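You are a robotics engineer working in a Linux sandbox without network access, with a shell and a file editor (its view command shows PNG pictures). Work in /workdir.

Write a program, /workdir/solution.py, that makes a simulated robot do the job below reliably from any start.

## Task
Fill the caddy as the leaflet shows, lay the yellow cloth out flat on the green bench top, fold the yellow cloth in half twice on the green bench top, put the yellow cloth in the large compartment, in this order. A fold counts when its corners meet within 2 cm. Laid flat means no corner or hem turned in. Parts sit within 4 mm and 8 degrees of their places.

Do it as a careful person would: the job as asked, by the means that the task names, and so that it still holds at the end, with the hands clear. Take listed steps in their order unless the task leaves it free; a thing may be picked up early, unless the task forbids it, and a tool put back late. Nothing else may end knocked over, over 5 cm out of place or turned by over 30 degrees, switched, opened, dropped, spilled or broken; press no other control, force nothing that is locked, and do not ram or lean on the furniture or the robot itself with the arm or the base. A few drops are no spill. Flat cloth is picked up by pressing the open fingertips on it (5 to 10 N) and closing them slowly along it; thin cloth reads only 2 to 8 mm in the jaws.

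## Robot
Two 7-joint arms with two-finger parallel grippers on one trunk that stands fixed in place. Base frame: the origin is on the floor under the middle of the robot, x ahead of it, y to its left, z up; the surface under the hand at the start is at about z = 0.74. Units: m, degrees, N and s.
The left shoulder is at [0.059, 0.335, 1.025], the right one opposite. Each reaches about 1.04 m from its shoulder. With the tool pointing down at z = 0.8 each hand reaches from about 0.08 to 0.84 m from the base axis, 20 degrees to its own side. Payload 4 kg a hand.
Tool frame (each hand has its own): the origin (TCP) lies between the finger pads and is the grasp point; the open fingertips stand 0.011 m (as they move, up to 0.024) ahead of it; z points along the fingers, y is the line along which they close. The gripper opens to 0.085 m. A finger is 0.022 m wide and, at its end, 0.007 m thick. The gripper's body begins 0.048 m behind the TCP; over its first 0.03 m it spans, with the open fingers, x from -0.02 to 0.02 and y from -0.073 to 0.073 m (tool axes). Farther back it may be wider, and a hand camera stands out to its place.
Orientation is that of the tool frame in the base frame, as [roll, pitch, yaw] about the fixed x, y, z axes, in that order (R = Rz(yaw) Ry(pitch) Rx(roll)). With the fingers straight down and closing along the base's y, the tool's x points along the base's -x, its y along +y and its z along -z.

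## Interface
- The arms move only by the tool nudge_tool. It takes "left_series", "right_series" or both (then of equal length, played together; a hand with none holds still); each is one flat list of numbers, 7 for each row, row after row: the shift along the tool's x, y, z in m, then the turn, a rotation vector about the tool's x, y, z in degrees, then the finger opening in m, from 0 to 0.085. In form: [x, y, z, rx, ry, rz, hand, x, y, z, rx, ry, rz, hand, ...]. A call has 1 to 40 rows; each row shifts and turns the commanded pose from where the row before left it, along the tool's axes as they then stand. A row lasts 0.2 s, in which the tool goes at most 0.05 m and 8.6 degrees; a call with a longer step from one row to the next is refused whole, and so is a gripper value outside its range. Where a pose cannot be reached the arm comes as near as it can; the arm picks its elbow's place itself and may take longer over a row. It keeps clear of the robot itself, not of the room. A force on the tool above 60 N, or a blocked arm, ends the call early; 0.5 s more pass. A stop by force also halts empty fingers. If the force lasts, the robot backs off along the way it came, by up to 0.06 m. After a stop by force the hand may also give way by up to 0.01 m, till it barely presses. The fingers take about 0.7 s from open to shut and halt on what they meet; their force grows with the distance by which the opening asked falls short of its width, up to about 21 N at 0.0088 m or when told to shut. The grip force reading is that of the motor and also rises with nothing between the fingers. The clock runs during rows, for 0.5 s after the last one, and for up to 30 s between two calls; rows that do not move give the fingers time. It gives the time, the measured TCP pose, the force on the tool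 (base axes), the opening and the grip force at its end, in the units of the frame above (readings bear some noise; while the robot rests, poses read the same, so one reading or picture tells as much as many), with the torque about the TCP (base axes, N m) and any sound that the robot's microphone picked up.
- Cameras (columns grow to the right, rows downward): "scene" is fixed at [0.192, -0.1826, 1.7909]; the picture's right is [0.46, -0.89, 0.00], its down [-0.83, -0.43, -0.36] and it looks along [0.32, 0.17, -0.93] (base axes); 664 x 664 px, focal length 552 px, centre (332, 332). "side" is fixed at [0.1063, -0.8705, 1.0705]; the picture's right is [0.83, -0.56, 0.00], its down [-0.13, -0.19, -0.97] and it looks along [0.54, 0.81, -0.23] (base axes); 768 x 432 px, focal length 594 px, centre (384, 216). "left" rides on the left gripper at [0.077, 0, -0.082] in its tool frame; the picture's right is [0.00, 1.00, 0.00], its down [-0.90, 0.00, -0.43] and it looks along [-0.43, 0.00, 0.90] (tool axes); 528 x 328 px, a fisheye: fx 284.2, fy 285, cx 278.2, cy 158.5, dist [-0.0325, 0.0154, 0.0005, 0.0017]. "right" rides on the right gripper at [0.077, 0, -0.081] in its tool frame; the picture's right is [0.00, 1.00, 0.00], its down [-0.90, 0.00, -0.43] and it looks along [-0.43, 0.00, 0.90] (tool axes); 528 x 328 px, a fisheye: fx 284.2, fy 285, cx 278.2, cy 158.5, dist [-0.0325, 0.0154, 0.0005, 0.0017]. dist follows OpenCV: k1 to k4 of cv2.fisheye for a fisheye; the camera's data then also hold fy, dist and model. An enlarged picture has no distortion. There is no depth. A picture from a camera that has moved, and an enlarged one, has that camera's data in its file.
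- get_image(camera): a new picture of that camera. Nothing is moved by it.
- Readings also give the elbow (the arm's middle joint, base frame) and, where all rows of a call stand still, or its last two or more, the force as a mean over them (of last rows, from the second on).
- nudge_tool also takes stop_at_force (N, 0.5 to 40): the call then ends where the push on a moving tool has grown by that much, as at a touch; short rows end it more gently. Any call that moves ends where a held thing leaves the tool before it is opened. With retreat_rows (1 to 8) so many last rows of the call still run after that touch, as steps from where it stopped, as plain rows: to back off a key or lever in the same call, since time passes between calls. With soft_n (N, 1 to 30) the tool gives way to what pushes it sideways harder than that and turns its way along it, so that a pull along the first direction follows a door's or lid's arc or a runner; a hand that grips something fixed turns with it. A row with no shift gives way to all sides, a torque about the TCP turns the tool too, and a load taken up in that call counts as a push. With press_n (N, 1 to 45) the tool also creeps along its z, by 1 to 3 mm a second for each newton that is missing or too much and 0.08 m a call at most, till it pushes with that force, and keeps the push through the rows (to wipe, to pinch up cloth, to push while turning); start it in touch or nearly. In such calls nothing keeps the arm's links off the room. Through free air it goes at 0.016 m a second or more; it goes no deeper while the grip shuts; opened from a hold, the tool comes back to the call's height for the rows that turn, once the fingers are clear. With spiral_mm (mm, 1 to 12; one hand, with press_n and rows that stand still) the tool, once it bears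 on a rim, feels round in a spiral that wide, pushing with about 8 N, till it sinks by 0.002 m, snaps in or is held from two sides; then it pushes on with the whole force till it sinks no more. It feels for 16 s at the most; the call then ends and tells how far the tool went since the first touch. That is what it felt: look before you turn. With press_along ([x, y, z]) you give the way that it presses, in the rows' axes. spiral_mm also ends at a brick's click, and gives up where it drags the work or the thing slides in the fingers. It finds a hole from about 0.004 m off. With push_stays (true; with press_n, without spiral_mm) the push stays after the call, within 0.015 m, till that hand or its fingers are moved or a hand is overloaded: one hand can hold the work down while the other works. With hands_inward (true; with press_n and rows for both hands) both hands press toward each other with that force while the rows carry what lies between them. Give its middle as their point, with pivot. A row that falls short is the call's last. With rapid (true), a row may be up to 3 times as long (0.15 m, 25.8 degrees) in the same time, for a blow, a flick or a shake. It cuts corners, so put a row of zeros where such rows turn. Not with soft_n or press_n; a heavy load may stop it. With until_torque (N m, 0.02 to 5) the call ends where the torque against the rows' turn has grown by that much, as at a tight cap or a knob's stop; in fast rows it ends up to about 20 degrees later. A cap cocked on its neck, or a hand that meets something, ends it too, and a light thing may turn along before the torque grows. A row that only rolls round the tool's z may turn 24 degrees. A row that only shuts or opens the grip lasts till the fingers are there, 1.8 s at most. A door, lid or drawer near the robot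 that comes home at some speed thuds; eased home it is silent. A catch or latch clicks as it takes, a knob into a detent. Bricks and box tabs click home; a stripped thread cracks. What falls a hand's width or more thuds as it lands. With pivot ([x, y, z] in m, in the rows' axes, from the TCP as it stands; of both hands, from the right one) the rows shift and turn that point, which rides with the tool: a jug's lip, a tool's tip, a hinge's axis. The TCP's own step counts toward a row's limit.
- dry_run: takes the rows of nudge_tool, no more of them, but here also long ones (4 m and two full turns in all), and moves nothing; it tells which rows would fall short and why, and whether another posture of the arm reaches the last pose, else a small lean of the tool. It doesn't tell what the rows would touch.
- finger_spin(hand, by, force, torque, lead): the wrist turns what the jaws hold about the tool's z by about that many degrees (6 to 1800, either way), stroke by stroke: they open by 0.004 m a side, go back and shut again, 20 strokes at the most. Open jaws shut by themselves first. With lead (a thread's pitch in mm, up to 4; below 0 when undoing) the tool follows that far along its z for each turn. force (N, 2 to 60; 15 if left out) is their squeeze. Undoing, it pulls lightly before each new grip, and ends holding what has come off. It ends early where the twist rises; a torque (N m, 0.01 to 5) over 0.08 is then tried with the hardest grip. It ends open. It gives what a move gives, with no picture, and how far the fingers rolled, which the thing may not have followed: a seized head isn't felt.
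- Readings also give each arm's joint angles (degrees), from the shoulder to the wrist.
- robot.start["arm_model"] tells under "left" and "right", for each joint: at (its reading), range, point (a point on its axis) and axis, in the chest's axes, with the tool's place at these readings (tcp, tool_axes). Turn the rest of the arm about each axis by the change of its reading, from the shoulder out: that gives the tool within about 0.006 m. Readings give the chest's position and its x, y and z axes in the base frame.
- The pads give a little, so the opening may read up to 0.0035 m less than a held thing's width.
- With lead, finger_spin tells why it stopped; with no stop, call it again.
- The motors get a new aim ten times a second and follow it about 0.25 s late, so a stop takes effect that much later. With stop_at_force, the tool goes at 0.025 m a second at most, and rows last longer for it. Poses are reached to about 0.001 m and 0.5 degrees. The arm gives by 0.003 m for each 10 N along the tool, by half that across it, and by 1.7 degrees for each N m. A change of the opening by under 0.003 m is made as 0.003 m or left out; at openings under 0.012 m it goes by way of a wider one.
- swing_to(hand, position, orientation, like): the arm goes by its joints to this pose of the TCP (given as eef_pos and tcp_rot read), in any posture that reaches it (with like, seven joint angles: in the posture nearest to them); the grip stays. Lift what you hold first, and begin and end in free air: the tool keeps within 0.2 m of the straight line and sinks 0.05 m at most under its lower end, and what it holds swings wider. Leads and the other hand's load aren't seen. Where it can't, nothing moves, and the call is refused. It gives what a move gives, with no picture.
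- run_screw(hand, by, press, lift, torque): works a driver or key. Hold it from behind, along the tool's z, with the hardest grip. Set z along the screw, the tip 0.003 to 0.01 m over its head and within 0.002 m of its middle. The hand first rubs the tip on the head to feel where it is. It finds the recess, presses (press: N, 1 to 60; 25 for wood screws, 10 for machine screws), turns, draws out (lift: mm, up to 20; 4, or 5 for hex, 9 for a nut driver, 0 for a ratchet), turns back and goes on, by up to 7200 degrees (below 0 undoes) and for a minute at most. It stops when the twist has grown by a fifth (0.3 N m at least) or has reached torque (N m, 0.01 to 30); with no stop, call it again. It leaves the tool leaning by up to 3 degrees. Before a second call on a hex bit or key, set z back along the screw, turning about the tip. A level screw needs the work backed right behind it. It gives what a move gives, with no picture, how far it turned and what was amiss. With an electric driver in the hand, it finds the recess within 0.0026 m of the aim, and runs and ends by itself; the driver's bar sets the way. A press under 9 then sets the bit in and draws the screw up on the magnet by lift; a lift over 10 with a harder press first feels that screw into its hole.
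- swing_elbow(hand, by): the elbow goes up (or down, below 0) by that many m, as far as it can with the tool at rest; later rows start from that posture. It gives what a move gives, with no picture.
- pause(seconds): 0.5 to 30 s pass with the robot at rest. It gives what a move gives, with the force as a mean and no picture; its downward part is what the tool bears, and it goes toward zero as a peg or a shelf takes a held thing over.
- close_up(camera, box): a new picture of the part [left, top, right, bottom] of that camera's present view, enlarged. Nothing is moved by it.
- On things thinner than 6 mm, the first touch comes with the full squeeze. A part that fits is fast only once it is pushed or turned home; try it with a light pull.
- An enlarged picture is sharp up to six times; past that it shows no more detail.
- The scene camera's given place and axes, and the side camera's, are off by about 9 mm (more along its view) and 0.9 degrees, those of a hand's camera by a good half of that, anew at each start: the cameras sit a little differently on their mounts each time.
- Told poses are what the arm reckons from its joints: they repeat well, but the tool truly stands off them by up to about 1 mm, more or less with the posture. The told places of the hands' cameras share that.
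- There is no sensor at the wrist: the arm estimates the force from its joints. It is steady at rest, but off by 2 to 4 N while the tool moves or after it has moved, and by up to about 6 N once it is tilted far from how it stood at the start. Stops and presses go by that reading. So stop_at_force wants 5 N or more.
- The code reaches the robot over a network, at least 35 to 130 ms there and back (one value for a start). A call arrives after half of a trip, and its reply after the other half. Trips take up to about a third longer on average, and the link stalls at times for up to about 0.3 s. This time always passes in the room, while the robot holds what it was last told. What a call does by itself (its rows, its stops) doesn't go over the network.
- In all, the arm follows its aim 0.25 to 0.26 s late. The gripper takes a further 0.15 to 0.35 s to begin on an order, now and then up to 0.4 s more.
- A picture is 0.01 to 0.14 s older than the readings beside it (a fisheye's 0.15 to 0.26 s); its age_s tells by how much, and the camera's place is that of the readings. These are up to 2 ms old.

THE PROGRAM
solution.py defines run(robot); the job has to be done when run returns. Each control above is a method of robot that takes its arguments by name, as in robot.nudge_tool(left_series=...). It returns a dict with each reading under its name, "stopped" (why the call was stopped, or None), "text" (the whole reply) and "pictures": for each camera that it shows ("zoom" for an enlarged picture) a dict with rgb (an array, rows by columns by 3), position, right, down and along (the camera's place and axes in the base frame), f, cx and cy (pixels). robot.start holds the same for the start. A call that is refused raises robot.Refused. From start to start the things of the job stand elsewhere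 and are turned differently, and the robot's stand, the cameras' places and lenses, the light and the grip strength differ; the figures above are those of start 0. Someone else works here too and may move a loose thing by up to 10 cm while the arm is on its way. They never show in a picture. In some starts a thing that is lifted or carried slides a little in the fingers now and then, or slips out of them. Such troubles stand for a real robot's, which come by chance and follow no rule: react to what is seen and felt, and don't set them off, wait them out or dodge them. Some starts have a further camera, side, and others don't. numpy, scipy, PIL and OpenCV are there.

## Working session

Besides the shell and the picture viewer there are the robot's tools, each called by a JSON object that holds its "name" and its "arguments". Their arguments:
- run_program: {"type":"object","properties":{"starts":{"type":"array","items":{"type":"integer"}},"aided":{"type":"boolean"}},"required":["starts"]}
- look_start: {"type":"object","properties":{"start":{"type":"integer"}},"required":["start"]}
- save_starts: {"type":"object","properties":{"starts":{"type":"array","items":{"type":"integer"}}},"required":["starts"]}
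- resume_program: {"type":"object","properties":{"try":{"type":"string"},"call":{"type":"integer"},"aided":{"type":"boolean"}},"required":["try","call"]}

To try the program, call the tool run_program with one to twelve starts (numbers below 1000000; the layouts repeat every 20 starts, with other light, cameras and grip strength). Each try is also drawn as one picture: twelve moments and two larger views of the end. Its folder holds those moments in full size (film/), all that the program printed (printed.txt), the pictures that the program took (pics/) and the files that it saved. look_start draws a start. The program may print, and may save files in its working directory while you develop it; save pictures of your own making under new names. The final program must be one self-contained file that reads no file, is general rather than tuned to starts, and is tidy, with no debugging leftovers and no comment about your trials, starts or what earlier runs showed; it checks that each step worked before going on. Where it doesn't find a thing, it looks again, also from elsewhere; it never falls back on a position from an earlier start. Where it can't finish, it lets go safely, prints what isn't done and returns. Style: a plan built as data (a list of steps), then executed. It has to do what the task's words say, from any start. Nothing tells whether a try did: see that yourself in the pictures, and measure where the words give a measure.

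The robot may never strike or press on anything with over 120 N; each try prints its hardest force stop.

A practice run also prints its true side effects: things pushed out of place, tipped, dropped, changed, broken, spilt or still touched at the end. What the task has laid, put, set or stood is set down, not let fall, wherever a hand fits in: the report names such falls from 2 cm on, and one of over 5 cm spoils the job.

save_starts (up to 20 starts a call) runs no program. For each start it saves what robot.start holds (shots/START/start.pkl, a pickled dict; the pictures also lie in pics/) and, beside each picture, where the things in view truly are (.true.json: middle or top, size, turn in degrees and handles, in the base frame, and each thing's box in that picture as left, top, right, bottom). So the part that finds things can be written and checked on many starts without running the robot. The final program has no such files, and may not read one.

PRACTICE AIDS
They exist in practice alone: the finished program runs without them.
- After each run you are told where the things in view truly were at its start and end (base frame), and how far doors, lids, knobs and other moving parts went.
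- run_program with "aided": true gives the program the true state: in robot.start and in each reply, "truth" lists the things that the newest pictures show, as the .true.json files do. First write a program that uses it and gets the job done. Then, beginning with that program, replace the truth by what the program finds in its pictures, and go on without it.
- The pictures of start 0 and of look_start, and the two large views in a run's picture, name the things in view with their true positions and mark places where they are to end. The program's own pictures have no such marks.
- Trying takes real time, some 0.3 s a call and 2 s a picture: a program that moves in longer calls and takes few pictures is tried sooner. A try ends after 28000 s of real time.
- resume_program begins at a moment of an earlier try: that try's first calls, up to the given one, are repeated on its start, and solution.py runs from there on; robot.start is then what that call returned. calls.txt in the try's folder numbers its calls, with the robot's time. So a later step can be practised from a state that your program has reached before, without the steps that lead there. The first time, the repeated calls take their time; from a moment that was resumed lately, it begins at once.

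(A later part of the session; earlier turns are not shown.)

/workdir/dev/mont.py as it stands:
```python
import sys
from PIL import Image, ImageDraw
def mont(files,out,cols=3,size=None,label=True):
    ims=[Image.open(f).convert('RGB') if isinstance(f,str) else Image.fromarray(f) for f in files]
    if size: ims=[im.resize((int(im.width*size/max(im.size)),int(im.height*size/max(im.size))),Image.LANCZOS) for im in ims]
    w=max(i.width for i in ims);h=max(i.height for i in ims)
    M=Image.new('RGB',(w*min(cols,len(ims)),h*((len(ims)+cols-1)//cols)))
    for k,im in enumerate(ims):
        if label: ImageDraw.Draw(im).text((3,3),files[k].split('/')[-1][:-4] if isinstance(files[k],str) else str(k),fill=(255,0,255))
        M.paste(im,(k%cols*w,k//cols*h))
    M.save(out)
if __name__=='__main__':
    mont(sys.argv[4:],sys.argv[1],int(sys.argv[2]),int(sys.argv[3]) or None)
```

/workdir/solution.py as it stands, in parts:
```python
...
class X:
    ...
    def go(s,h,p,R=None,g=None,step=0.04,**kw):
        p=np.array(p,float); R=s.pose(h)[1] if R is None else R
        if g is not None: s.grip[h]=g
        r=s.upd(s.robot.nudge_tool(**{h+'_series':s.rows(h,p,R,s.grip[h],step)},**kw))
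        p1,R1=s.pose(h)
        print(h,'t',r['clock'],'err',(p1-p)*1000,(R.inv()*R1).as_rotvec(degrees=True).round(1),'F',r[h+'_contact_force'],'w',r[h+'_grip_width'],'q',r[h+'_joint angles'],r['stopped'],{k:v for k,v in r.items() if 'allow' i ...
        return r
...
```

View /workdir/my/a.png

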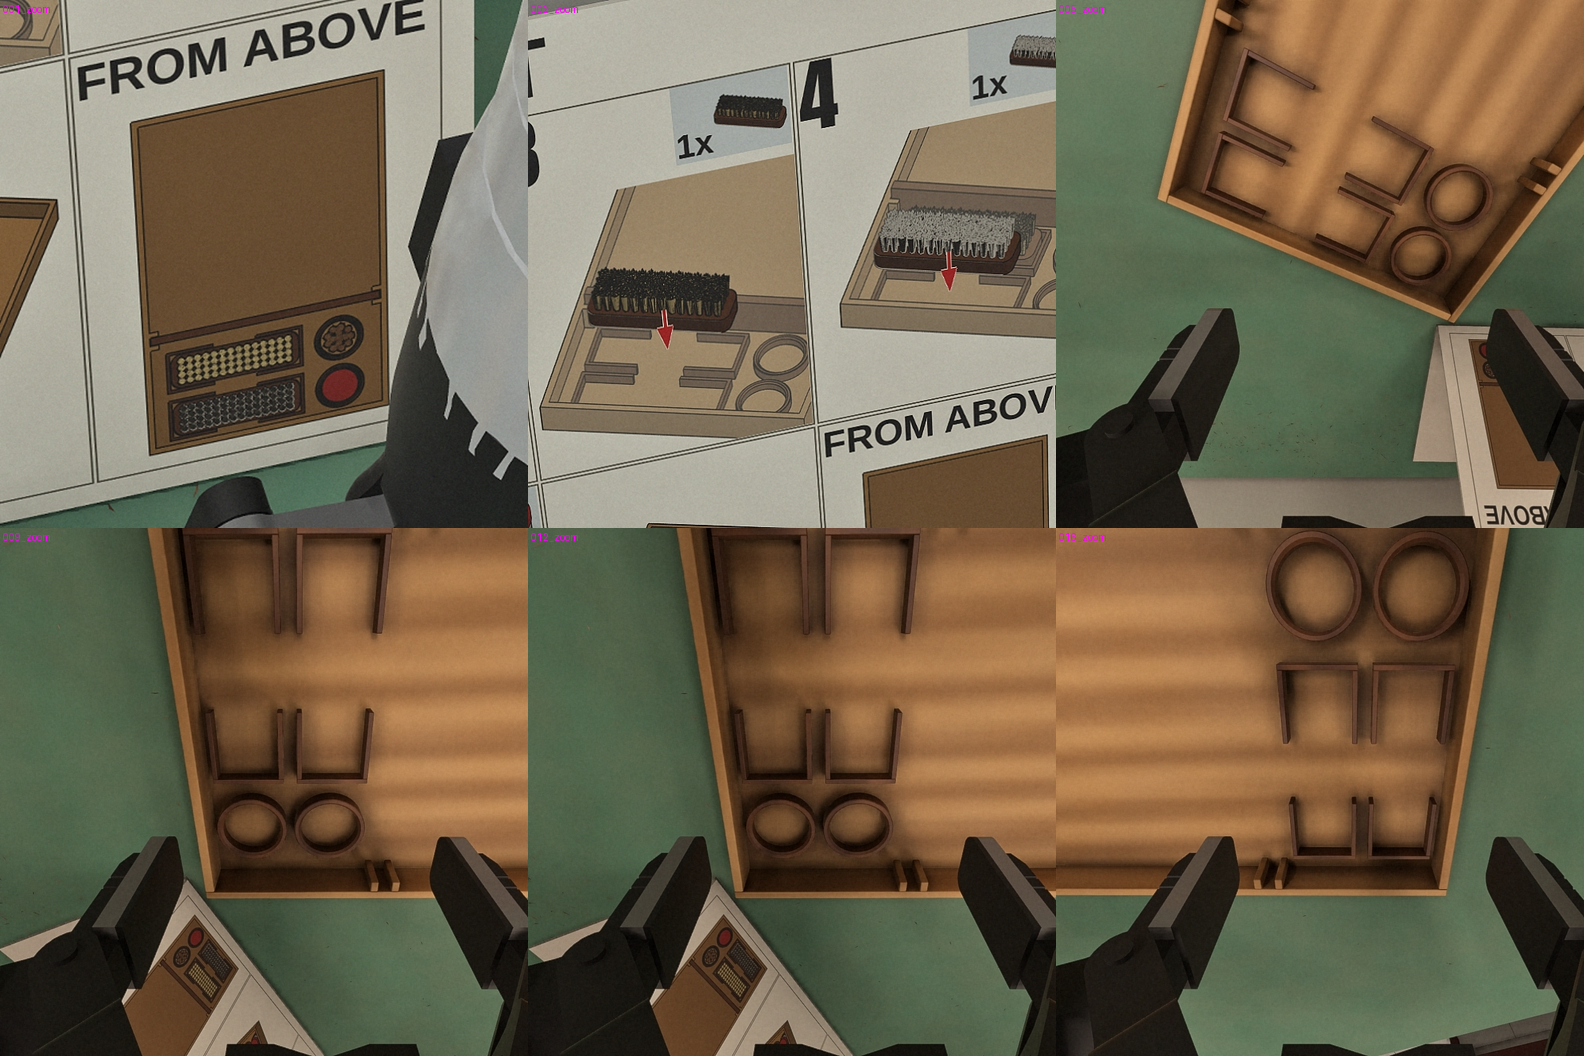

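View /workdir/my/b.png

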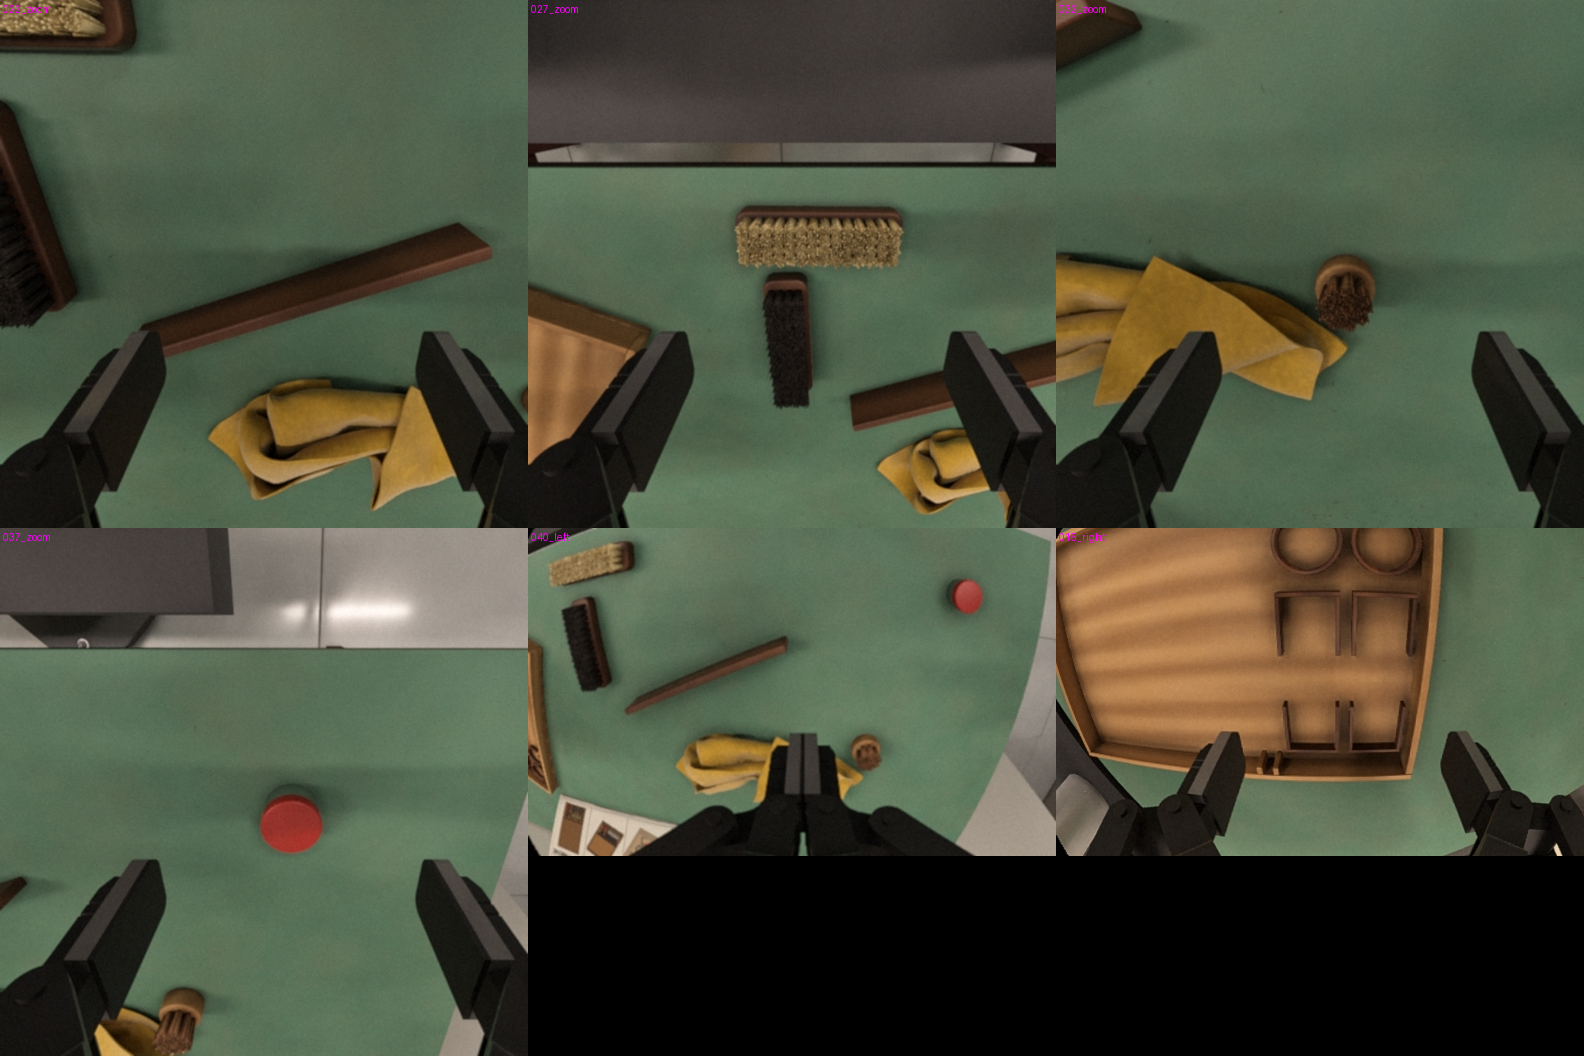

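```bash
cd /workdir
cat > dev/cam.py <<'EOF'
import numpy as np, cv2, pickle
from scipy.spatial.transform import Rotation as Rot
from scipy import ndimage as ndi
from scipy.optimize import least_squares
np.set_printoptions(precision=4,suppress=True,linewidth=200)
class V:
    def __init__(s,p,m=np.zeros(6)):
        s.p=p; s.rgb=p['rgb']; A=np.array([p['right'],p['down'],p['along']]).T
        u,_,vt=np.linalg.svd(A); A=u@vt
        s.o=np.array(p['position'])+A@m[:3]; s.A=A@Rot.from_rotvec(m[3:]).as_matrix()
        s.f=np.array([p['f'],p.get('fy',p['f'])]); s.c=np.array([p['cx'],p['cy']])-0.5; s.k=p.get('dist')
    def proj(s,P):
        q=(np.asarray(P)-s.o)@s.A; xy=q[...,:2]/q[...,2:]
        if s.k is not None:
            r=np.linalg.norm(xy,axis=-1,keepdims=True)+1e-12; t=np.arctan(r); k=s.k
            xy=xy*t*(1+k[0]*t**2+k[1]*t**4+k[2]*t**6+k[3]*t**8)/r
        return xy*s.f+s.c
    def ray(s,uv):
        xy=(np.asarray(uv,float)-s.c)/s.f
        if s.k is not None:
            r=np.linalg.norm(xy,axis=-1,keepdims=True)+1e-12; t=r.copy(); k=s.k
            for _ in range(8): t=r/(1+k[0]*t**2+k[1]*t**4+k[2]*t**6+k[3]*t**8)
            xy=xy*np.tan(t)/r
        return np.concatenate([xy,np.ones_like(xy[...,:1])],-1)@s.A.T
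    def plane(s,uv,z):
        d=s.ray(uv); return s.o+d*((z-s.o[2])/d[...,2:])
    def rect(s,c,yaw,xr,yr,z,res):
        X,Y=np.meshgrid(np.arange(*xr,res),np.arange(*yr,res)[::-1]); a=np.radians(yaw)
        P=np.stack([c[0]+X*np.cos(a)-Y*np.sin(a),c[1]+X*np.sin(a)+Y*np.cos(a),X*0+z],-1)
        uv=s.proj(P).astype(np.float32)
        return cv2.remap(s.rgb,uv[...,0],uv[...,1],cv2.INTER_CUBIC)
EOF
cat > /tmp/a.py <<'EOF'
import sys; sys.path.insert(0,'dev')
from cam import *; from mont import mont
S=pickle.load(open('runs/003_start2/shots.pkl','rb'))
ims=[]
for i in (3,5,9):
    v=V(S[i]['pic']); print(v.f,v.c,v.o)
    im=v.rect([0.426,-0.245],64,(-0.13,0.13),(-0.19,-0.03),0.756,0.0003).copy()
    for x in np.arange(-0.12,0.121,0.02): cv2.line(im,(int((x+0.13)/0.0003),0),(int((x+0.13)/0.0003),12),(0,255,255),1); cv2.putText(im,'%d'%round(x*1000),(int((x+0.13)/0.0003),24),0,0.4,(0,255,255))
    for y in np.arange(-0.18,-0.03,0.02): r=int((-0.03-y)/0.0003); cv2.line(im,(0,r),(12,r),(0,255,255),1); cv2.putText(im,'%d'%round(y*1000),(14,r),0,0.4,(0,255,255))
    ims.append(im)
mont(ims,'my/a.png',2)
EOF
python3 /tmp/a.py
```

```text
[333.2 333.2] [293.6 251.4] [ 0.4637 -0.2945  0.9804]
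[333.2 333.2] [293.6 251.4] [ 0.4955 -0.3467  0.9408]
[333.2 333.2] [293.6 251.4] [ 0.5525 -0.2395  0.941 ]
```

View /workdir/my/a.png

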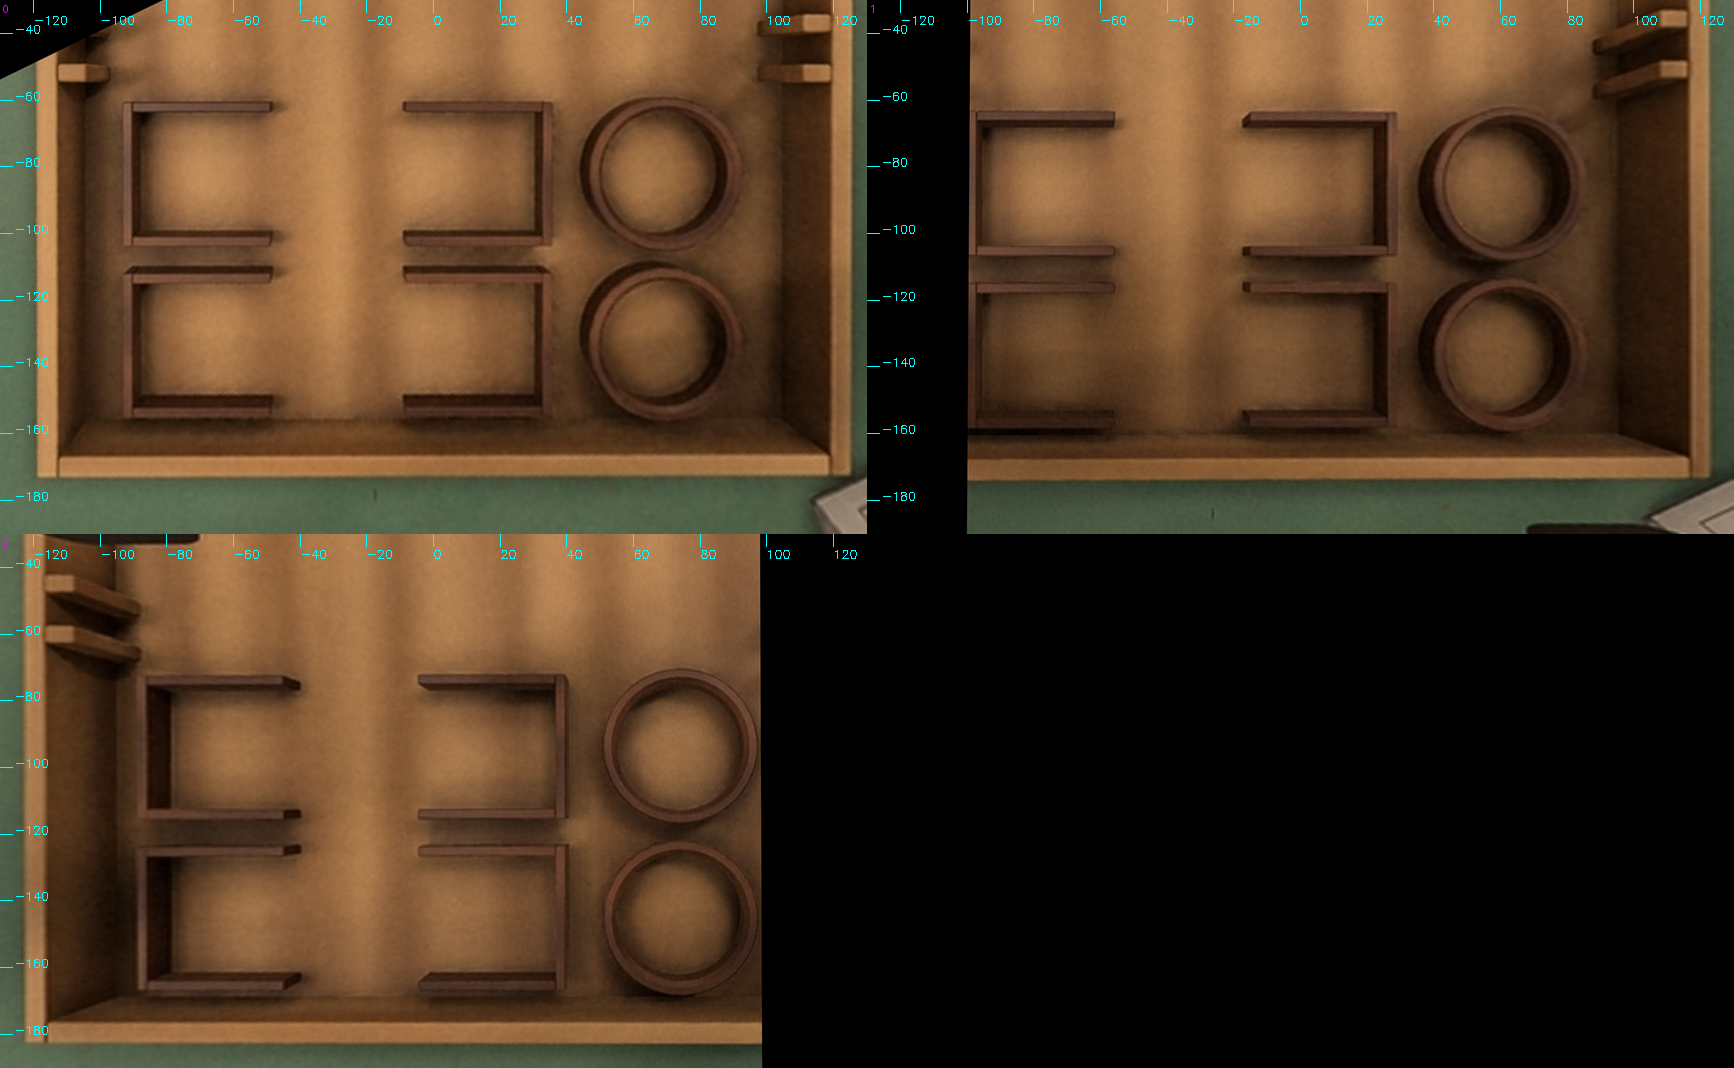

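```bash
cd /workdir; python3 -c "
import pickle,numpy as np
for i in range(20):
    s=pickle.load(open(f'shots/{i}/start.pkl','rb'))
    print(i,s['left_joint angles'],s['right_joint angles'],s['chest position'][2])
" | tr -d ','
cat > dev/kin.py <<'EOF'
import numpy as np
from scipy.spatial.transform import Rotation as Rot
def down(psi,lean=0,side=0):
    return Rot.from_euler('z',psi,degrees=True)*Rot.from_euler('y',-lean,degrees=True)*Rot.from_euler('x',side,degrees=True)*Rot.from_euler('xyz',[180,0,180],degrees=True)
class Chain:
    def __init__(s,start,side):
        m=start['arm_model'][side]; C=np.array(start['chest axes']).T; o=np.array(start['chest position'])
        s.q0=np.radians(m['at']); s.lim=np.radians(m['range'])
        s.pt=np.array(m['point'])@C.T+o; a=np.array(m['axis'])@C.T; s.ax=a/np.linalg.norm(a,axis=1,keepdims=True)
        s.tcp=C@m['tcp']+o; s.R0=Rot.from_matrix(C@np.array(m['tool_axes']).T).as_matrix()
    def fk(s,q):
        R=np.eye(3);t=np.zeros(3);P=[];A=[]
        for Ri,p,a in zip(Rot.from_rotvec(s.ax*(q-s.q0)[:,None]).as_matrix(),s.pt,s.ax):
            P.append(R@p+t);A.append(R@a); t=t+R@(p-Ri@p); R=R@Ri
        return R@s.tcp+t,R@s.R0,np.array(P),np.array(A)
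if __name__=='__main__':
    import pickle
    np.set_printoptions(precision=4,suppress=True,linewidth=200)
    st=pickle.load(open('shots/0/start.pkl','rb'))
    for side in ('left','right'):
        c=Chain(st,side); p,R,P,A=c.fk(np.zeros(7)); print(p,R,P,A,sep='\n')
        for i in (3,7,12):
            s2=pickle.load(open(f'shots/{i}/start.pkl','rb')); print(c.fk(np.radians(s2[side+'_joint angles']))[0]-s2[side+'_eef_pos'])
EOF
python3 dev/kin.py
```

```text
0 [-11.3 24.6 -35.8 88.6 14.8 71.5 153.4] [-37.1 34.3 -81.4 81.2 33.9 92.4 139.1] 1.0248
1 [37.2 33.7 62.6 86.0 -30.2 78.6 -152.5] [1.2 19.9 -36.4 84.6 11.8 79.3 141.8] 1.0247
2 [139.9 -44.7 81.8 84.8 44.8 99.4 127.9] [10.6 21.2 -28.5 78.4 10.0 82.9 141.3] 1.0246
3 [-35.9 26.4 -65.6 87.5 24.2 81.6 149.2] [0.2 19.6 -38.6 80.2 12.2 84.4 141.6] 1.0247
4 [36.9 33.4 63.8 86.8 -30.2 78.7 -150.8] [-4.1 32.6 -41.4 79.7 21.3 75.5 142.1] 1.0247
5 [15.7 35.4 -26.2 58.5 14.8 89.1 142.2] [6.3 29.5 46.0 76.3 -20.9 82.7 -141.6] 1.0248
6 [-11.3 15.9 -44.7 86.2 11.2 82.5 146.2] [-21.5 31.3 -59.7 81.8 26.9 82.1 141.8] 1.0249
7 [36.1 35.5 66.3 87.9 -32.9 78.2 -146.8] [11.2 21.7 -28.5 78.9 10.2 81.9 140.7] 1.0247
8 [37.4 35.6 62.0 85.6 -31.8 77.7 -153.1] [11.2 20.7 -26.8 79.8 9.3 81.5 142.1] 1.025
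9 [-9.4 29.1 -43.8 79.1 20.0 79.6 145.7] [-2.6 31.0 -40.5 73.4 19.7 82.5 143.8] 1.0247
10 [-24.0 35.9 -69.0 81.6 33.4 84.8 136.1] [12.2 20.2 -25.9 76.3 8.7 85.3 142.7] 1.0248
11 [5.5 34.6 -33.7 74.2 18.9 76.8 141.3] [120.3 -38.3 77.9 92.7 37.7 95.2 138.4] 1.0247
12 [-30.9 27.6 -60.0 91.0 24.5 75.7 147.6] [-7.8 18.5 -43.9 87.3 13.0 79.3 142.9] 1.0248
13 [-1.7 12.7 -29.7 86.6 6.3 82.3 151.7] [-31.1 33.3 -70.8 85.3 31.3 83.5 139.8] 1.0249
14 [-5.9 25.5 -35.4 77.1 14.6 82.0 151.2] [-12.8 30.7 -50.9 77.9 23.6 82.2 142.9] 1.0248
15 [9.4 34.6 -29.5 71.2 16.6 78.4 142.1] [-29.3 41.2 -61.3 80.9 36.1 78.8 147.3] 1.0247
16 [-30.4 26.7 -59.4 88.8 23.2 78.1 148.8] [-8.1 18.3 -44.1 87.1 12.8 79.7 143.1] 1.0248
17 [-13.2 25.3 -40.2 85.4 16.5 75.3 151.5] [4.5 18.4 -32.0 79.6 9.7 84.7 144.0] 1.0248
18 [-0.1 31.7 -35.7 78.1 18.4 76.0 144.1] [-31.0 33.3 -70.7 85.5 31.3 83.2 139.7] 1.0249
19 [-0.6 13.8 -30.1 85.8 6.9 82.2 150.3] [-8.4 30.3 -45.8 76.1 21.4 82.3 143.9] 1.0248
[0.06   0.3284 2.0694]
[[-1.      0.0005  0.    ]
 [-0.0005 -1.     -0.    ]
 [ 0.     -0.      1.    ]]
[[0.06   0.3298 0.8964]
 [0.0599 0.3352 1.0248]
 [0.06   0.3416 1.2352]
 [0.06   0.3352 1.4455]
 [0.0599 0.3288 1.654 ]
 [0.06   0.3286 1.7599]
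 [0.0599 0.3284 1.9273]]
[[ 0.      0.     -1.    ]
 [-0.0005  1.      0.    ]
 [ 0.0001  0.      1.    ]
 [-0.0005  1.     -0.    ]
 [-0.      0.      1.    ]
 [-0.0005  1.      0.    ]
 [ 0.     -0.      1.    ]]
[-0.0001  0.0001 -0.0003]
[ 0.0003 -0.0003  0.0004]
[ 0.0005 -0.0007  0.0005]
[ 0.0603 -0.3289  2.0694]
[[-1.      0.0003  0.0001]
 [-0.0003 -1.      0.    ]
 [ 0.0001  0.      1.    ]]
[[ 0.0602 -0.3302  0.8964]
 [ 0.0603 -0.3355  1.0248]
 [ 0.0603 -0.342   1.2351]
 [ 0.0602 -0.3356  1.4455]
 [ 0.0603 -0.3292  1.654 ]
 [ 0.0603 -0.329   1.7599]
 [ 0.0603 -0.3289  1.9273]]
[[ 0.      0.      1.    ]
 [-0.0004  1.      0.    ]
 [-0.      0.     -1.    ]
 [-0.0004  1.      0.    ]
 [-0.      0.     -1.    ]
 [-0.0004  1.      0.    ]
 [-0.0001 -0.     -1.    ]]
[ 0.0003 -0.0001 -0.0004]
[0.     0.0004 0.0001]
[ 0.0008 -0.0002  0.0003]
```

```bash
mkdir -p /workdir/dev/src && cd /workdir/dev && cat > src/10_motion.py <<'EOF'
"""Fill a shoe care caddy, then spread, fold and stow its cloth, with two arms."""
import itertools
from dataclasses import dataclass, field, replace

import cv2
import numpy as np
from scipy import ndimage
from scipy.optimize import least_squares, minimize
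from scipy.spatial import cKDTree
from scipy.spatial.transform import Rotation

SIDES = ("left", "right")
UP = np.array([0.0, 0.0, 1.0])


class Trouble(Exception):
    """A step cannot go on as planned."""


# ---------------------------------------------------------------- geometry

def unit(vector):
    vector = np.asarray(vector, float)
    return vector / (np.linalg.norm(vector, axis=-1, keepdims=True) + 1e-12)


def length(vector):
    return np.linalg.norm(vector, axis=-1)


def wrap(angle, period=360.0):
    return (angle + period / 2) % period - period / 2


def bearing(vector):
    return float(np.degrees(np.arctan2(vector[1], vector[0])))


def toward(angle):
    return np.array([np.cos(np.radians(angle)), np.sin(np.radians(angle))])


def across(vector):
    """The vector turned a quarter turn to the left."""
    vector = np.asarray(vector)
    return np.stack([-vector[..., 1], vector[..., 0]], -1)


def cross2(a, b):
    return a[..., 0] * b[..., 1] - a[..., 1] * b[..., 0]


def at_height(points, z):
    points = np.asarray(points, float)[..., :2]
    return np.concatenate([points, np.broadcast_to(z, points.shape[:-1])[..., None]], -1)


def spin(angle):
    c, s = toward(angle)
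    return np.array([[c, -s, 0.0], [s, c, 0.0], [0.0, 0.0, 1.0]])


def turn_matrix(rotvec):
    return cv2.Rodrigues(np.asarray(rotvec, float))[0]


def turn_vector(matrix):
    return Rotation.from_matrix(matrix).as_rotvec()


FINGERS_DOWN = np.diag([-1.0, 1.0, -1.0])


@dataclass(frozen=True)
class Pose:
    """A tool pose: the hand's camera looks along `heading`; `lean` tips the tool about the base's x and y."""
    pos: np.ndarray
    heading: float = 0.0
    lean: np.ndarray = field(default_factory=lambda: np.zeros(2))

    @property
    def axes(self):
        return turn_matrix(np.radians([*self.lean, 0.0])) @ spin(self.heading) @ FINGERS_DOWN

    @staticmethod
    def from_axes(pos, axes):
        pivot = np.cross(-UP, axes[:, 2])
        lean = unit(pivot) * np.arctan2(length(pivot), -axes[2, 2])
        upright = turn_matrix(-lean) @ axes
        return Pose(np.array(pos, float), bearing(-upright[:, 0]), np.degrees(lean[:2]))

    def shifted(self, shift):
        return replace(self, pos=self.pos + shift)

    def at(self, z):
        return replace(self, pos=at_height(self.pos, z))

    def blend(self, other, share):
        return Pose(self.pos + share * (other.pos - self.pos),
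                    self.heading + share * (other.heading - self.heading),
                    self.lean + share * (other.lean - self.lean))


def lean_toward(direction, angle):
    """The lean that swings the fingertips toward a level direction."""
    return -across(unit(np.asarray(direction)[:2])) * angle


# ---------------------------------------------------------------- arms

class Arm:
    """One arm's kinematics, its commanded pose and its latest readings."""

    ELBOW_CHOICES = (-30, -10, -50, 10, -70, 30)

    def __init__(self, side, start):
        self.side = side
        self.sign = 1.0 if side == "left" else -1.0
        model = start["arm_model"][side]
        chest, origin = np.array(start["chest axes"]).T, np.array(start["chest position"])
        self.reference = np.radians(model["at"])
        self.limits = np.radians(model["range"])
        self.points = np.array(model["point"]) @ chest.T + origin
        self.pivots = unit(np.array(model["axis"]) @ chest.T)
        self.tcp = chest @ model["tcp"] + origin
        self.tool = Rotation.from_matrix(chest @ np.array(model["tool_axes"]).T).as_matrix()
        tip, self.straight_axes, joints, _ = self.forward(np.zeros(7))
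        self.shoulder = at_height(joints[0], joints[1][2])
        self.links = np.diff([joints[1][2], joints[3][2], joints[5][2], tip[2]])
        self.take_readings(start)
        self.aim = self.pose
        self.opening = min(self.width, 0.085)

    def take_readings(self, reply):
        axes = Rotation.from_euler("xyz", reply[f"{self.side}_tcp_rot"], degrees=True).as_matrix()
        self.pose = Pose.from_axes(reply[f"{self.side}_eef_pos"], axes)
        self.joints = np.radians(reply[f"{self.side}_joint angles"])
        self.width = reply[f"{self.side}_grip_width"]
        self.force = np.array(reply.get(f"{self.side}_mean force", reply[f"{self.side}_contact_force"]))

    def forward(self, joints):
        turn, shift, points, pivots = np.eye(3), np.zeros(3), [], []
        for angle, point, pivot in zip(joints - self.reference, self.points, self.pivots):
            points.append(turn @ point + shift)
            pivots.append(turn @ pivot)
            step = turn_matrix(pivot * angle)
            shift = shift + turn @ (point - step @ point)
            turn = turn @ step
        return turn @ self.tcp + shift, turn @ self.tool, np.array(points), np.array(pivots)

    def settle(self, joints, pose):
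        """The nearest joint angles that give the pose, or None."""
        goal = pose.axes
        for _ in range(12):
            tip, axes, points, pivots = self.forward(joints)
            error = np.concatenate([pose.pos - tip, 0.3 * cv2.Rodrigues(goal @ axes.T)[0].ravel()])
            if length(error) < 3e-4:
                return joints
            jacobian = np.vstack([np.cross(pivots, tip - points).T, 0.3 * pivots.T])
            step = jacobian.T @ np.linalg.solve(jacobian @ jacobian.T + 1e-5 * np.eye(6), error)
            joints = joints + step * min(1.0, 0.4 / np.abs(step).max())
        return None

    def margin(self, joints):
        """Degrees left to the nearest joint limit."""
        return float(np.degrees(np.minimum(joints - self.limits[:, 0], self.limits[:, 1] - joints).min()))

    def posture_with(self, pose, elbow):
        """Joint angles for a pose with the third joint at about `elbow` degrees, or None."""
        upper, fore, hand = self.links
        reach = pose.pos - hand * pose.axes[:, 2] - self.shoulder
        bend = (reach @ reach - upper ** 2 - fore ** 2) / (2 * upper * fore)
        if abs(bend) > 0.995:
            return None
        q3, q4 = np.radians(elbow), np.arccos(bend)
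        out, aside, along = fore * np.sin(q4) * np.cos(q3), fore * np.sin(q4) * np.sin(q3), upper + fore * bend
        if abs(reach[2]) > np.hypot(out, along):
            return None
        q2 = np.arccos(reach[2] / np.hypot(out, along)) - np.arctan2(out, along)
        ahead = out * np.cos(q2) + along * np.sin(q2)
        q1 = np.arctan2(aside, ahead) - self.sign * np.arctan2(reach[1], reach[0])
        joints = np.array([q1, q2, q3, q4, 0.0, 0.0, 0.0])
        wrist = self.straight_axes @ self.forward(joints)[1].T @ pose.axes @ self.straight_axes.T
        joints[4:] = (self.sign * np.arctan2(wrist[1, 2], wrist[0, 2]), np.arccos(np.clip(wrist[2, 2], -1, 1)),
                      self.sign * np.arctan2(wrist[2, 1], -wrist[2, 0]))
        return self.settle(joints, pose)

    def posture(self, pose, margin=8.0):
        """Comfortable joint angles for a pose, or None."""
        for elbow in self.ELBOW_CHOICES:
            joints = self.posture_with(pose, elbow)
            if joints is not None and self.margin(joints) >= margin:
                return joints
        return None

    def follow(self, joints, poses, margin=3.0):
        """The joint angles after running through the poses, or None where a joint runs out."""
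        for pose in poses:
            joints = self.settle(joints, pose)
            if joints is None or self.margin(joints) < margin:
                return None
        return joints

    def wind(self, joints, start, goal):
        """The goal with its heading unwrapped for a straight move from start, and the joints there."""
        short = wrap(goal.heading - start.heading)
        for change in (short, short - np.copysign(360.0, short)):
            end = replace(goal, heading=start.heading + change)
            count = 1 + int(max(length(end.pos - start.pos) / 0.08, abs(change) / 30,
                                length(end.lean - start.lean) / 20))
            poses = [start.blend(end, (k + 1) / count) for k in range(count)]
            reached = self.follow(joints, poses, min(3.0, self.margin(joints)))
            if reached is not None:
                return end, reached
        return None, None


def eased(count):
    """Shares of a move after each of its rows, starting and ending gently."""
    ramp = np.arange(1, count + 1)
    speed = np.minimum(np.minimum(ramp, ramp[::-1]) / 2.5, 1.0)
    return np.cumsum(speed) / speed.sum()


def rows_needed(start, goal, speed):
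    steps = max(length(goal.pos - start.pos) / (0.2 * speed),
                (abs(goal.heading - start.heading) + length(goal.lean - start.lean)) / 8.0)
    return next(n for n in itertools.count(max(1, int(steps))) if np.diff(eased(n), prepend=0).max() * steps <= 1)


class Rig:
    """The robot's controls, in base-frame poses."""

    def __init__(self, robot):
        self.robot = robot
        self.arms = {side: Arm(side, robot.start) for side in SIDES}
        self.left, self.right = self.arms["left"], self.arms["right"]

    def other(self, arm):
        return self.right if arm is self.left else self.left

    def call(self, control, **arguments):
        reply = getattr(self.robot, control)(**arguments)
        for arm in self.arms.values():
            arm.take_readings(reply)
        return reply

    def rest(self, seconds=0.5):
        self.call("pause", seconds=seconds)

    def play(self, tracks, **options):
        """Runs {arm: [(pose, opening), ...]} row by row; returns why it stopped, or None."""
        total = len(next(iter(tracks.values())))
        size = int(np.ceil(total / np.ceil(total / 40)))
        for first in range(0, total, size):
            series = {}
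            for arm, track in tracks.items():
                rows = []
                for pose, opening in track[first:first + size]:
                    axes = arm.aim.axes
                    rows += [*(axes.T @ (pose.pos - arm.aim.pos)), *np.degrees(turn_vector(axes.T @ pose.axes)),
                             min(max(opening, 0.0), 0.085)]
                    arm.aim, arm.opening = pose, opening
                series[f"{arm.side}_series"] = [round(float(value), 6) for value in rows]
            stopped = self.call("nudge_tool", **series, **options)["stopped"]
            for arm in tracks:
                off = np.degrees(length(turn_vector(arm.aim.axes.T @ arm.pose.axes)))
                if stopped or "press_n" in options or length(arm.aim.pos - arm.pose.pos) > 0.008 or off > 3:
                    arm.aim = arm.pose
            if stopped:
                return stopped
        return None

    def move(self, routes, speed=0.2, openings=None, still=0, **options):
        """Moves {arm: [poses]} along straight legs, the arms in step; returns why it stopped, or None."""
        openings = {arm: (openings or {}).get(arm, arm.opening) for arm in routes}
        tracks = {arm: [] for arm in routes}
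        last = {arm: (arm.aim, arm.joints) for arm in routes}
        for goals in zip(*routes.values()):
            legs = {}
            for arm, goal in zip(routes, goals):
                start, joints = last[arm]
                last[arm] = arm.wind(joints, start, goal)
                if last[arm][0] is None:
                    raise Trouble(f"the {arm.side} arm cannot reach {np.round(goal.pos, 3)}")
                legs[arm] = (start, last[arm][0])
            count = max(rows_needed(start, goal, speed) for start, goal in legs.values())
            for arm, (start, goal) in legs.items():
                tracks[arm] += [(start.blend(goal, share), openings[arm]) for share in eased(count)]
        for track in tracks.values():
            track += track[-1:] * still
        return self.play(tracks, **options)

    def go(self, arm, *poses, opening=None, **options):
        return self.move({arm: poses}, openings=None if opening is None else {arm: opening}, **options)

    def grip(self, openings, rows=1):
        """Changes the openings {arm: opening} in so many rows, with the tools at rest."""
        self.play({arm: [(arm.aim, value) for value in np.linspace(arm.opening, opening, rows + 1)[1:]]
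                   for arm, opening in openings.items()})

    def swing(self, arm, pose, joints):
        """Goes by the joints to a pose, in the posture given."""
        angles = Rotation.from_matrix(pose.axes).as_euler("xyz", degrees=True)
        reply = self.call("swing_to", hand=arm.side, position=[float(v) for v in pose.pos],
                          orientation=[float(v) for v in angles], like=[float(v) for v in np.degrees(joints)])
        arm.aim = arm.pose if reply["stopped"] or length(arm.pose.pos - pose.pos) > 0.008 else pose
        return reply["stopped"]
EOF
cat > dbg.py <<'EOF'


# ---- development helpers
import pickle, time
np.set_printoptions(precision=4, suppress=True, linewidth=220)
SHOTS = []
LAST = {}
class Spy:
    def __init__(s, robot):
        s.robot = robot; s.start = robot.start; s.Refused = robot.Refused; s.n = 0; s.verbose = False
        LAST.update(robot.start)
    def __getattr__(s, name):
        def f(**kw):
            r = getattr(s.robot, name)(**kw); s.n += 1
            LAST.update(r)
            if name in ('get_image', 'close_up'):
                SHOTS.append(dict(n=s.n, cam=kw['camera'], pic=list(r['pictures'].values())[0], truth=r.get('truth'),
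                                  read={k: v for k, v in LAST.items() if k not in ('pictures', 'text', 'truth', 'arm_model')}))
            if r.get('stopped') or any('sound' in k or 'heard' in k for k in r):
                if s.verbose or 'changed by as much' not in str(r.get('stopped')):
                    print('  !', s.n, name, str(r.get('stopped'))[:150], {k: v for k, v in r.items() if 'sound' in k or 'heard' in k})
            return r
        return f
def truth(name):
    for t in LAST.get('truth') or []:
        if name in t['name']: return t
def show(arm, tag=''):
    print(tag, arm.side, 't', LAST['clock'], 'pos', arm.pose.pos, 'h %.1f' % arm.pose.heading, 'err', ((arm.pose.pos - arm.aim.pos) * 1000).round(1), 'F', arm.force, 'w', arm.width, 'q', np.degrees(arm.joints).round())
def save_shots():
    pickle.dump(SHOTS, open('shots.pkl', 'wb'))
EOF
cat > build.sh <<'EOF'
#!/bin/bash
# usage: build.sh [experiment.py]  -> /workdir/solution.py
cd /workdir/dev
first=1; : > lib.py
for f in src/*.py; do [ $first = 1 ] || printf '\n\n' >> lib.py; first=0; cat $f >> lib.py; done
if [ -n "$1" ]; then cat lib.py dbg.py $1 > ../solution.py; else cp lib.py ../solution.py; fi
python3 -c "import ast;ast.parse(open('/workdir/solution.py').read())"
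EOF
chmod +x build.sh
cat > e1.py <<'EOF'
def run(robot):
    robot=Spy(robot); rig=Rig(robot)
    for arm in rig.arms.values():
        show(arm,'start')
        park=Pose(arm.shoulder+[0.13,arm.sign*0.29,0.10],arm.sign*110)
        q=arm.posture(park); print(np.degrees(q).round())
        try:
            rig.swing(arm,park,q)
        except robot.Refused as e: print('REF',e)
        show(arm,'park')
    robot.get_image(camera='scene')
    arm=rig.right
    p=Pose(np.array([0.4,-0.3,1.0]),-90)
    rig.go(arm,p); show(arm,'go')
    rig.grip({arm:0.085}); show(arm,'zero')
    rig.rest(); show(arm,'rest')
    p=Pose(np.array([0.45,0.0,0.95]),-200)
    rig.go(arm,p,still=2); show(arm,'go')
    rig.rest(); show(arm,'rest')
    p=Pose(np.array([0.5,-0.4,0.95]),-20)
    rig.swing(arm,p,arm.posture(p)); show(arm,'swing'); print(LAST['text'][-300:])
    rig.rest(); show(arm,'rest')
    rig.grip({arm:0.04}); show(arm,'grip')
EOF
./build.sh e1.py; cd /workdir/dev; python3 -c "
from lib import *; import pickle,time
st=pickle.load(open('../shots/0/start.pkl','rb'))
for side in SIDES:
    a=Arm(side,st); print(a.links,a.shoulder)
    t=time.time()
    for h in (0,60,180,-60):
        p=Pose(np.array([0.5,0.2*a.sign,0.8]),h*a.sign,lean_toward([1,0],20)); q=a.posture(p); print(np.degrees(q).round(),a.forward(q)[0],p.axes[:,2].round(2), Pose.from_axes(p.pos,p.axes))
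    print(time.time()-t)
"
```

```text
[0.42074252 0.31440006 0.30950081] [0.059968 0.329824 1.0248  ]
[ -0.  37. -30. 122.  80.  25.  84.] [0.49997927 0.20004147 0.7999505 ] [ 0.34  0.   -0.94] Pose(pos=array([0.5, 0.2, 0.8]), heading=-0.0, lean=array([  0., -20.]))
[ -0.  37. -30. 122.  80.  25.  24.] [0.49997925 0.20004164 0.79995041] [ 0.34  0.   -0.94] Pose(pos=array([0.5, 0.2, 0.8]), heading=59.99999999999999, lean=array([  0., -20.]))
[ -0.  37. -30. 122.  80.  25. -96.] [0.49997937 0.2000421  0.79995047] [ 0.34  0.   -0.94] Pose(pos=array([0.5, 0.2, 0.8]), heading=180.0, lean=array([  0., -20.]))
[ -0.  37. -30. 122.  80.  25. 144.] [0.49997933 0.20004161 0.79995058] [ 0.34  0.   -0.94] Pose(pos=array([0.5, 0.2, 0.8]), heading=-59.99999999999999, lean=array([  0., -20.]))
0.0066890716552734375
[0.42072823 0.31439009 0.30950011] [ 0.060232 -0.330176  1.0248  ]
[ -0.  37. -30. 122.  80.  25.  84.] [ 0.49998014 -0.2000474   0.79995011] [ 0.34  0.   -0.94] Pose(pos=array([ 0.5, -0.2,  0.8]), heading=-0.0, lean=array([  0., -20.]))
[ -0.  37. -30. 122.  80.  25.  24.] [ 0.49998005 -0.20004715  0.79995026] [ 0.34  0.   -0.94] Pose(pos=array([ 0.5, -0.2,  0.8]), heading=-59.99999999999999, lean=array([  0., -20.]))
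[ -0.  37. -30. 122.  80.  25. -96.] [ 0.49997975 -0.2000456   0.7999502 ] [ 0.34  0.   -0.94] Pose(pos=array([ 0.5, -0.2,  0.8]), heading=-180.0, lean=array([  0., -20.]))
[ -0.  37. -30. 122.  80.  25. 144.] [ 0.49998003 -0.20004674  0.79995   ] [ 0.34  0.   -0.94] Pose(pos=array([ 0.5, -0.2,  0.8]), heading=59.99999999999999, lean=array([  0., -20.]))
0.006029605865478516
```

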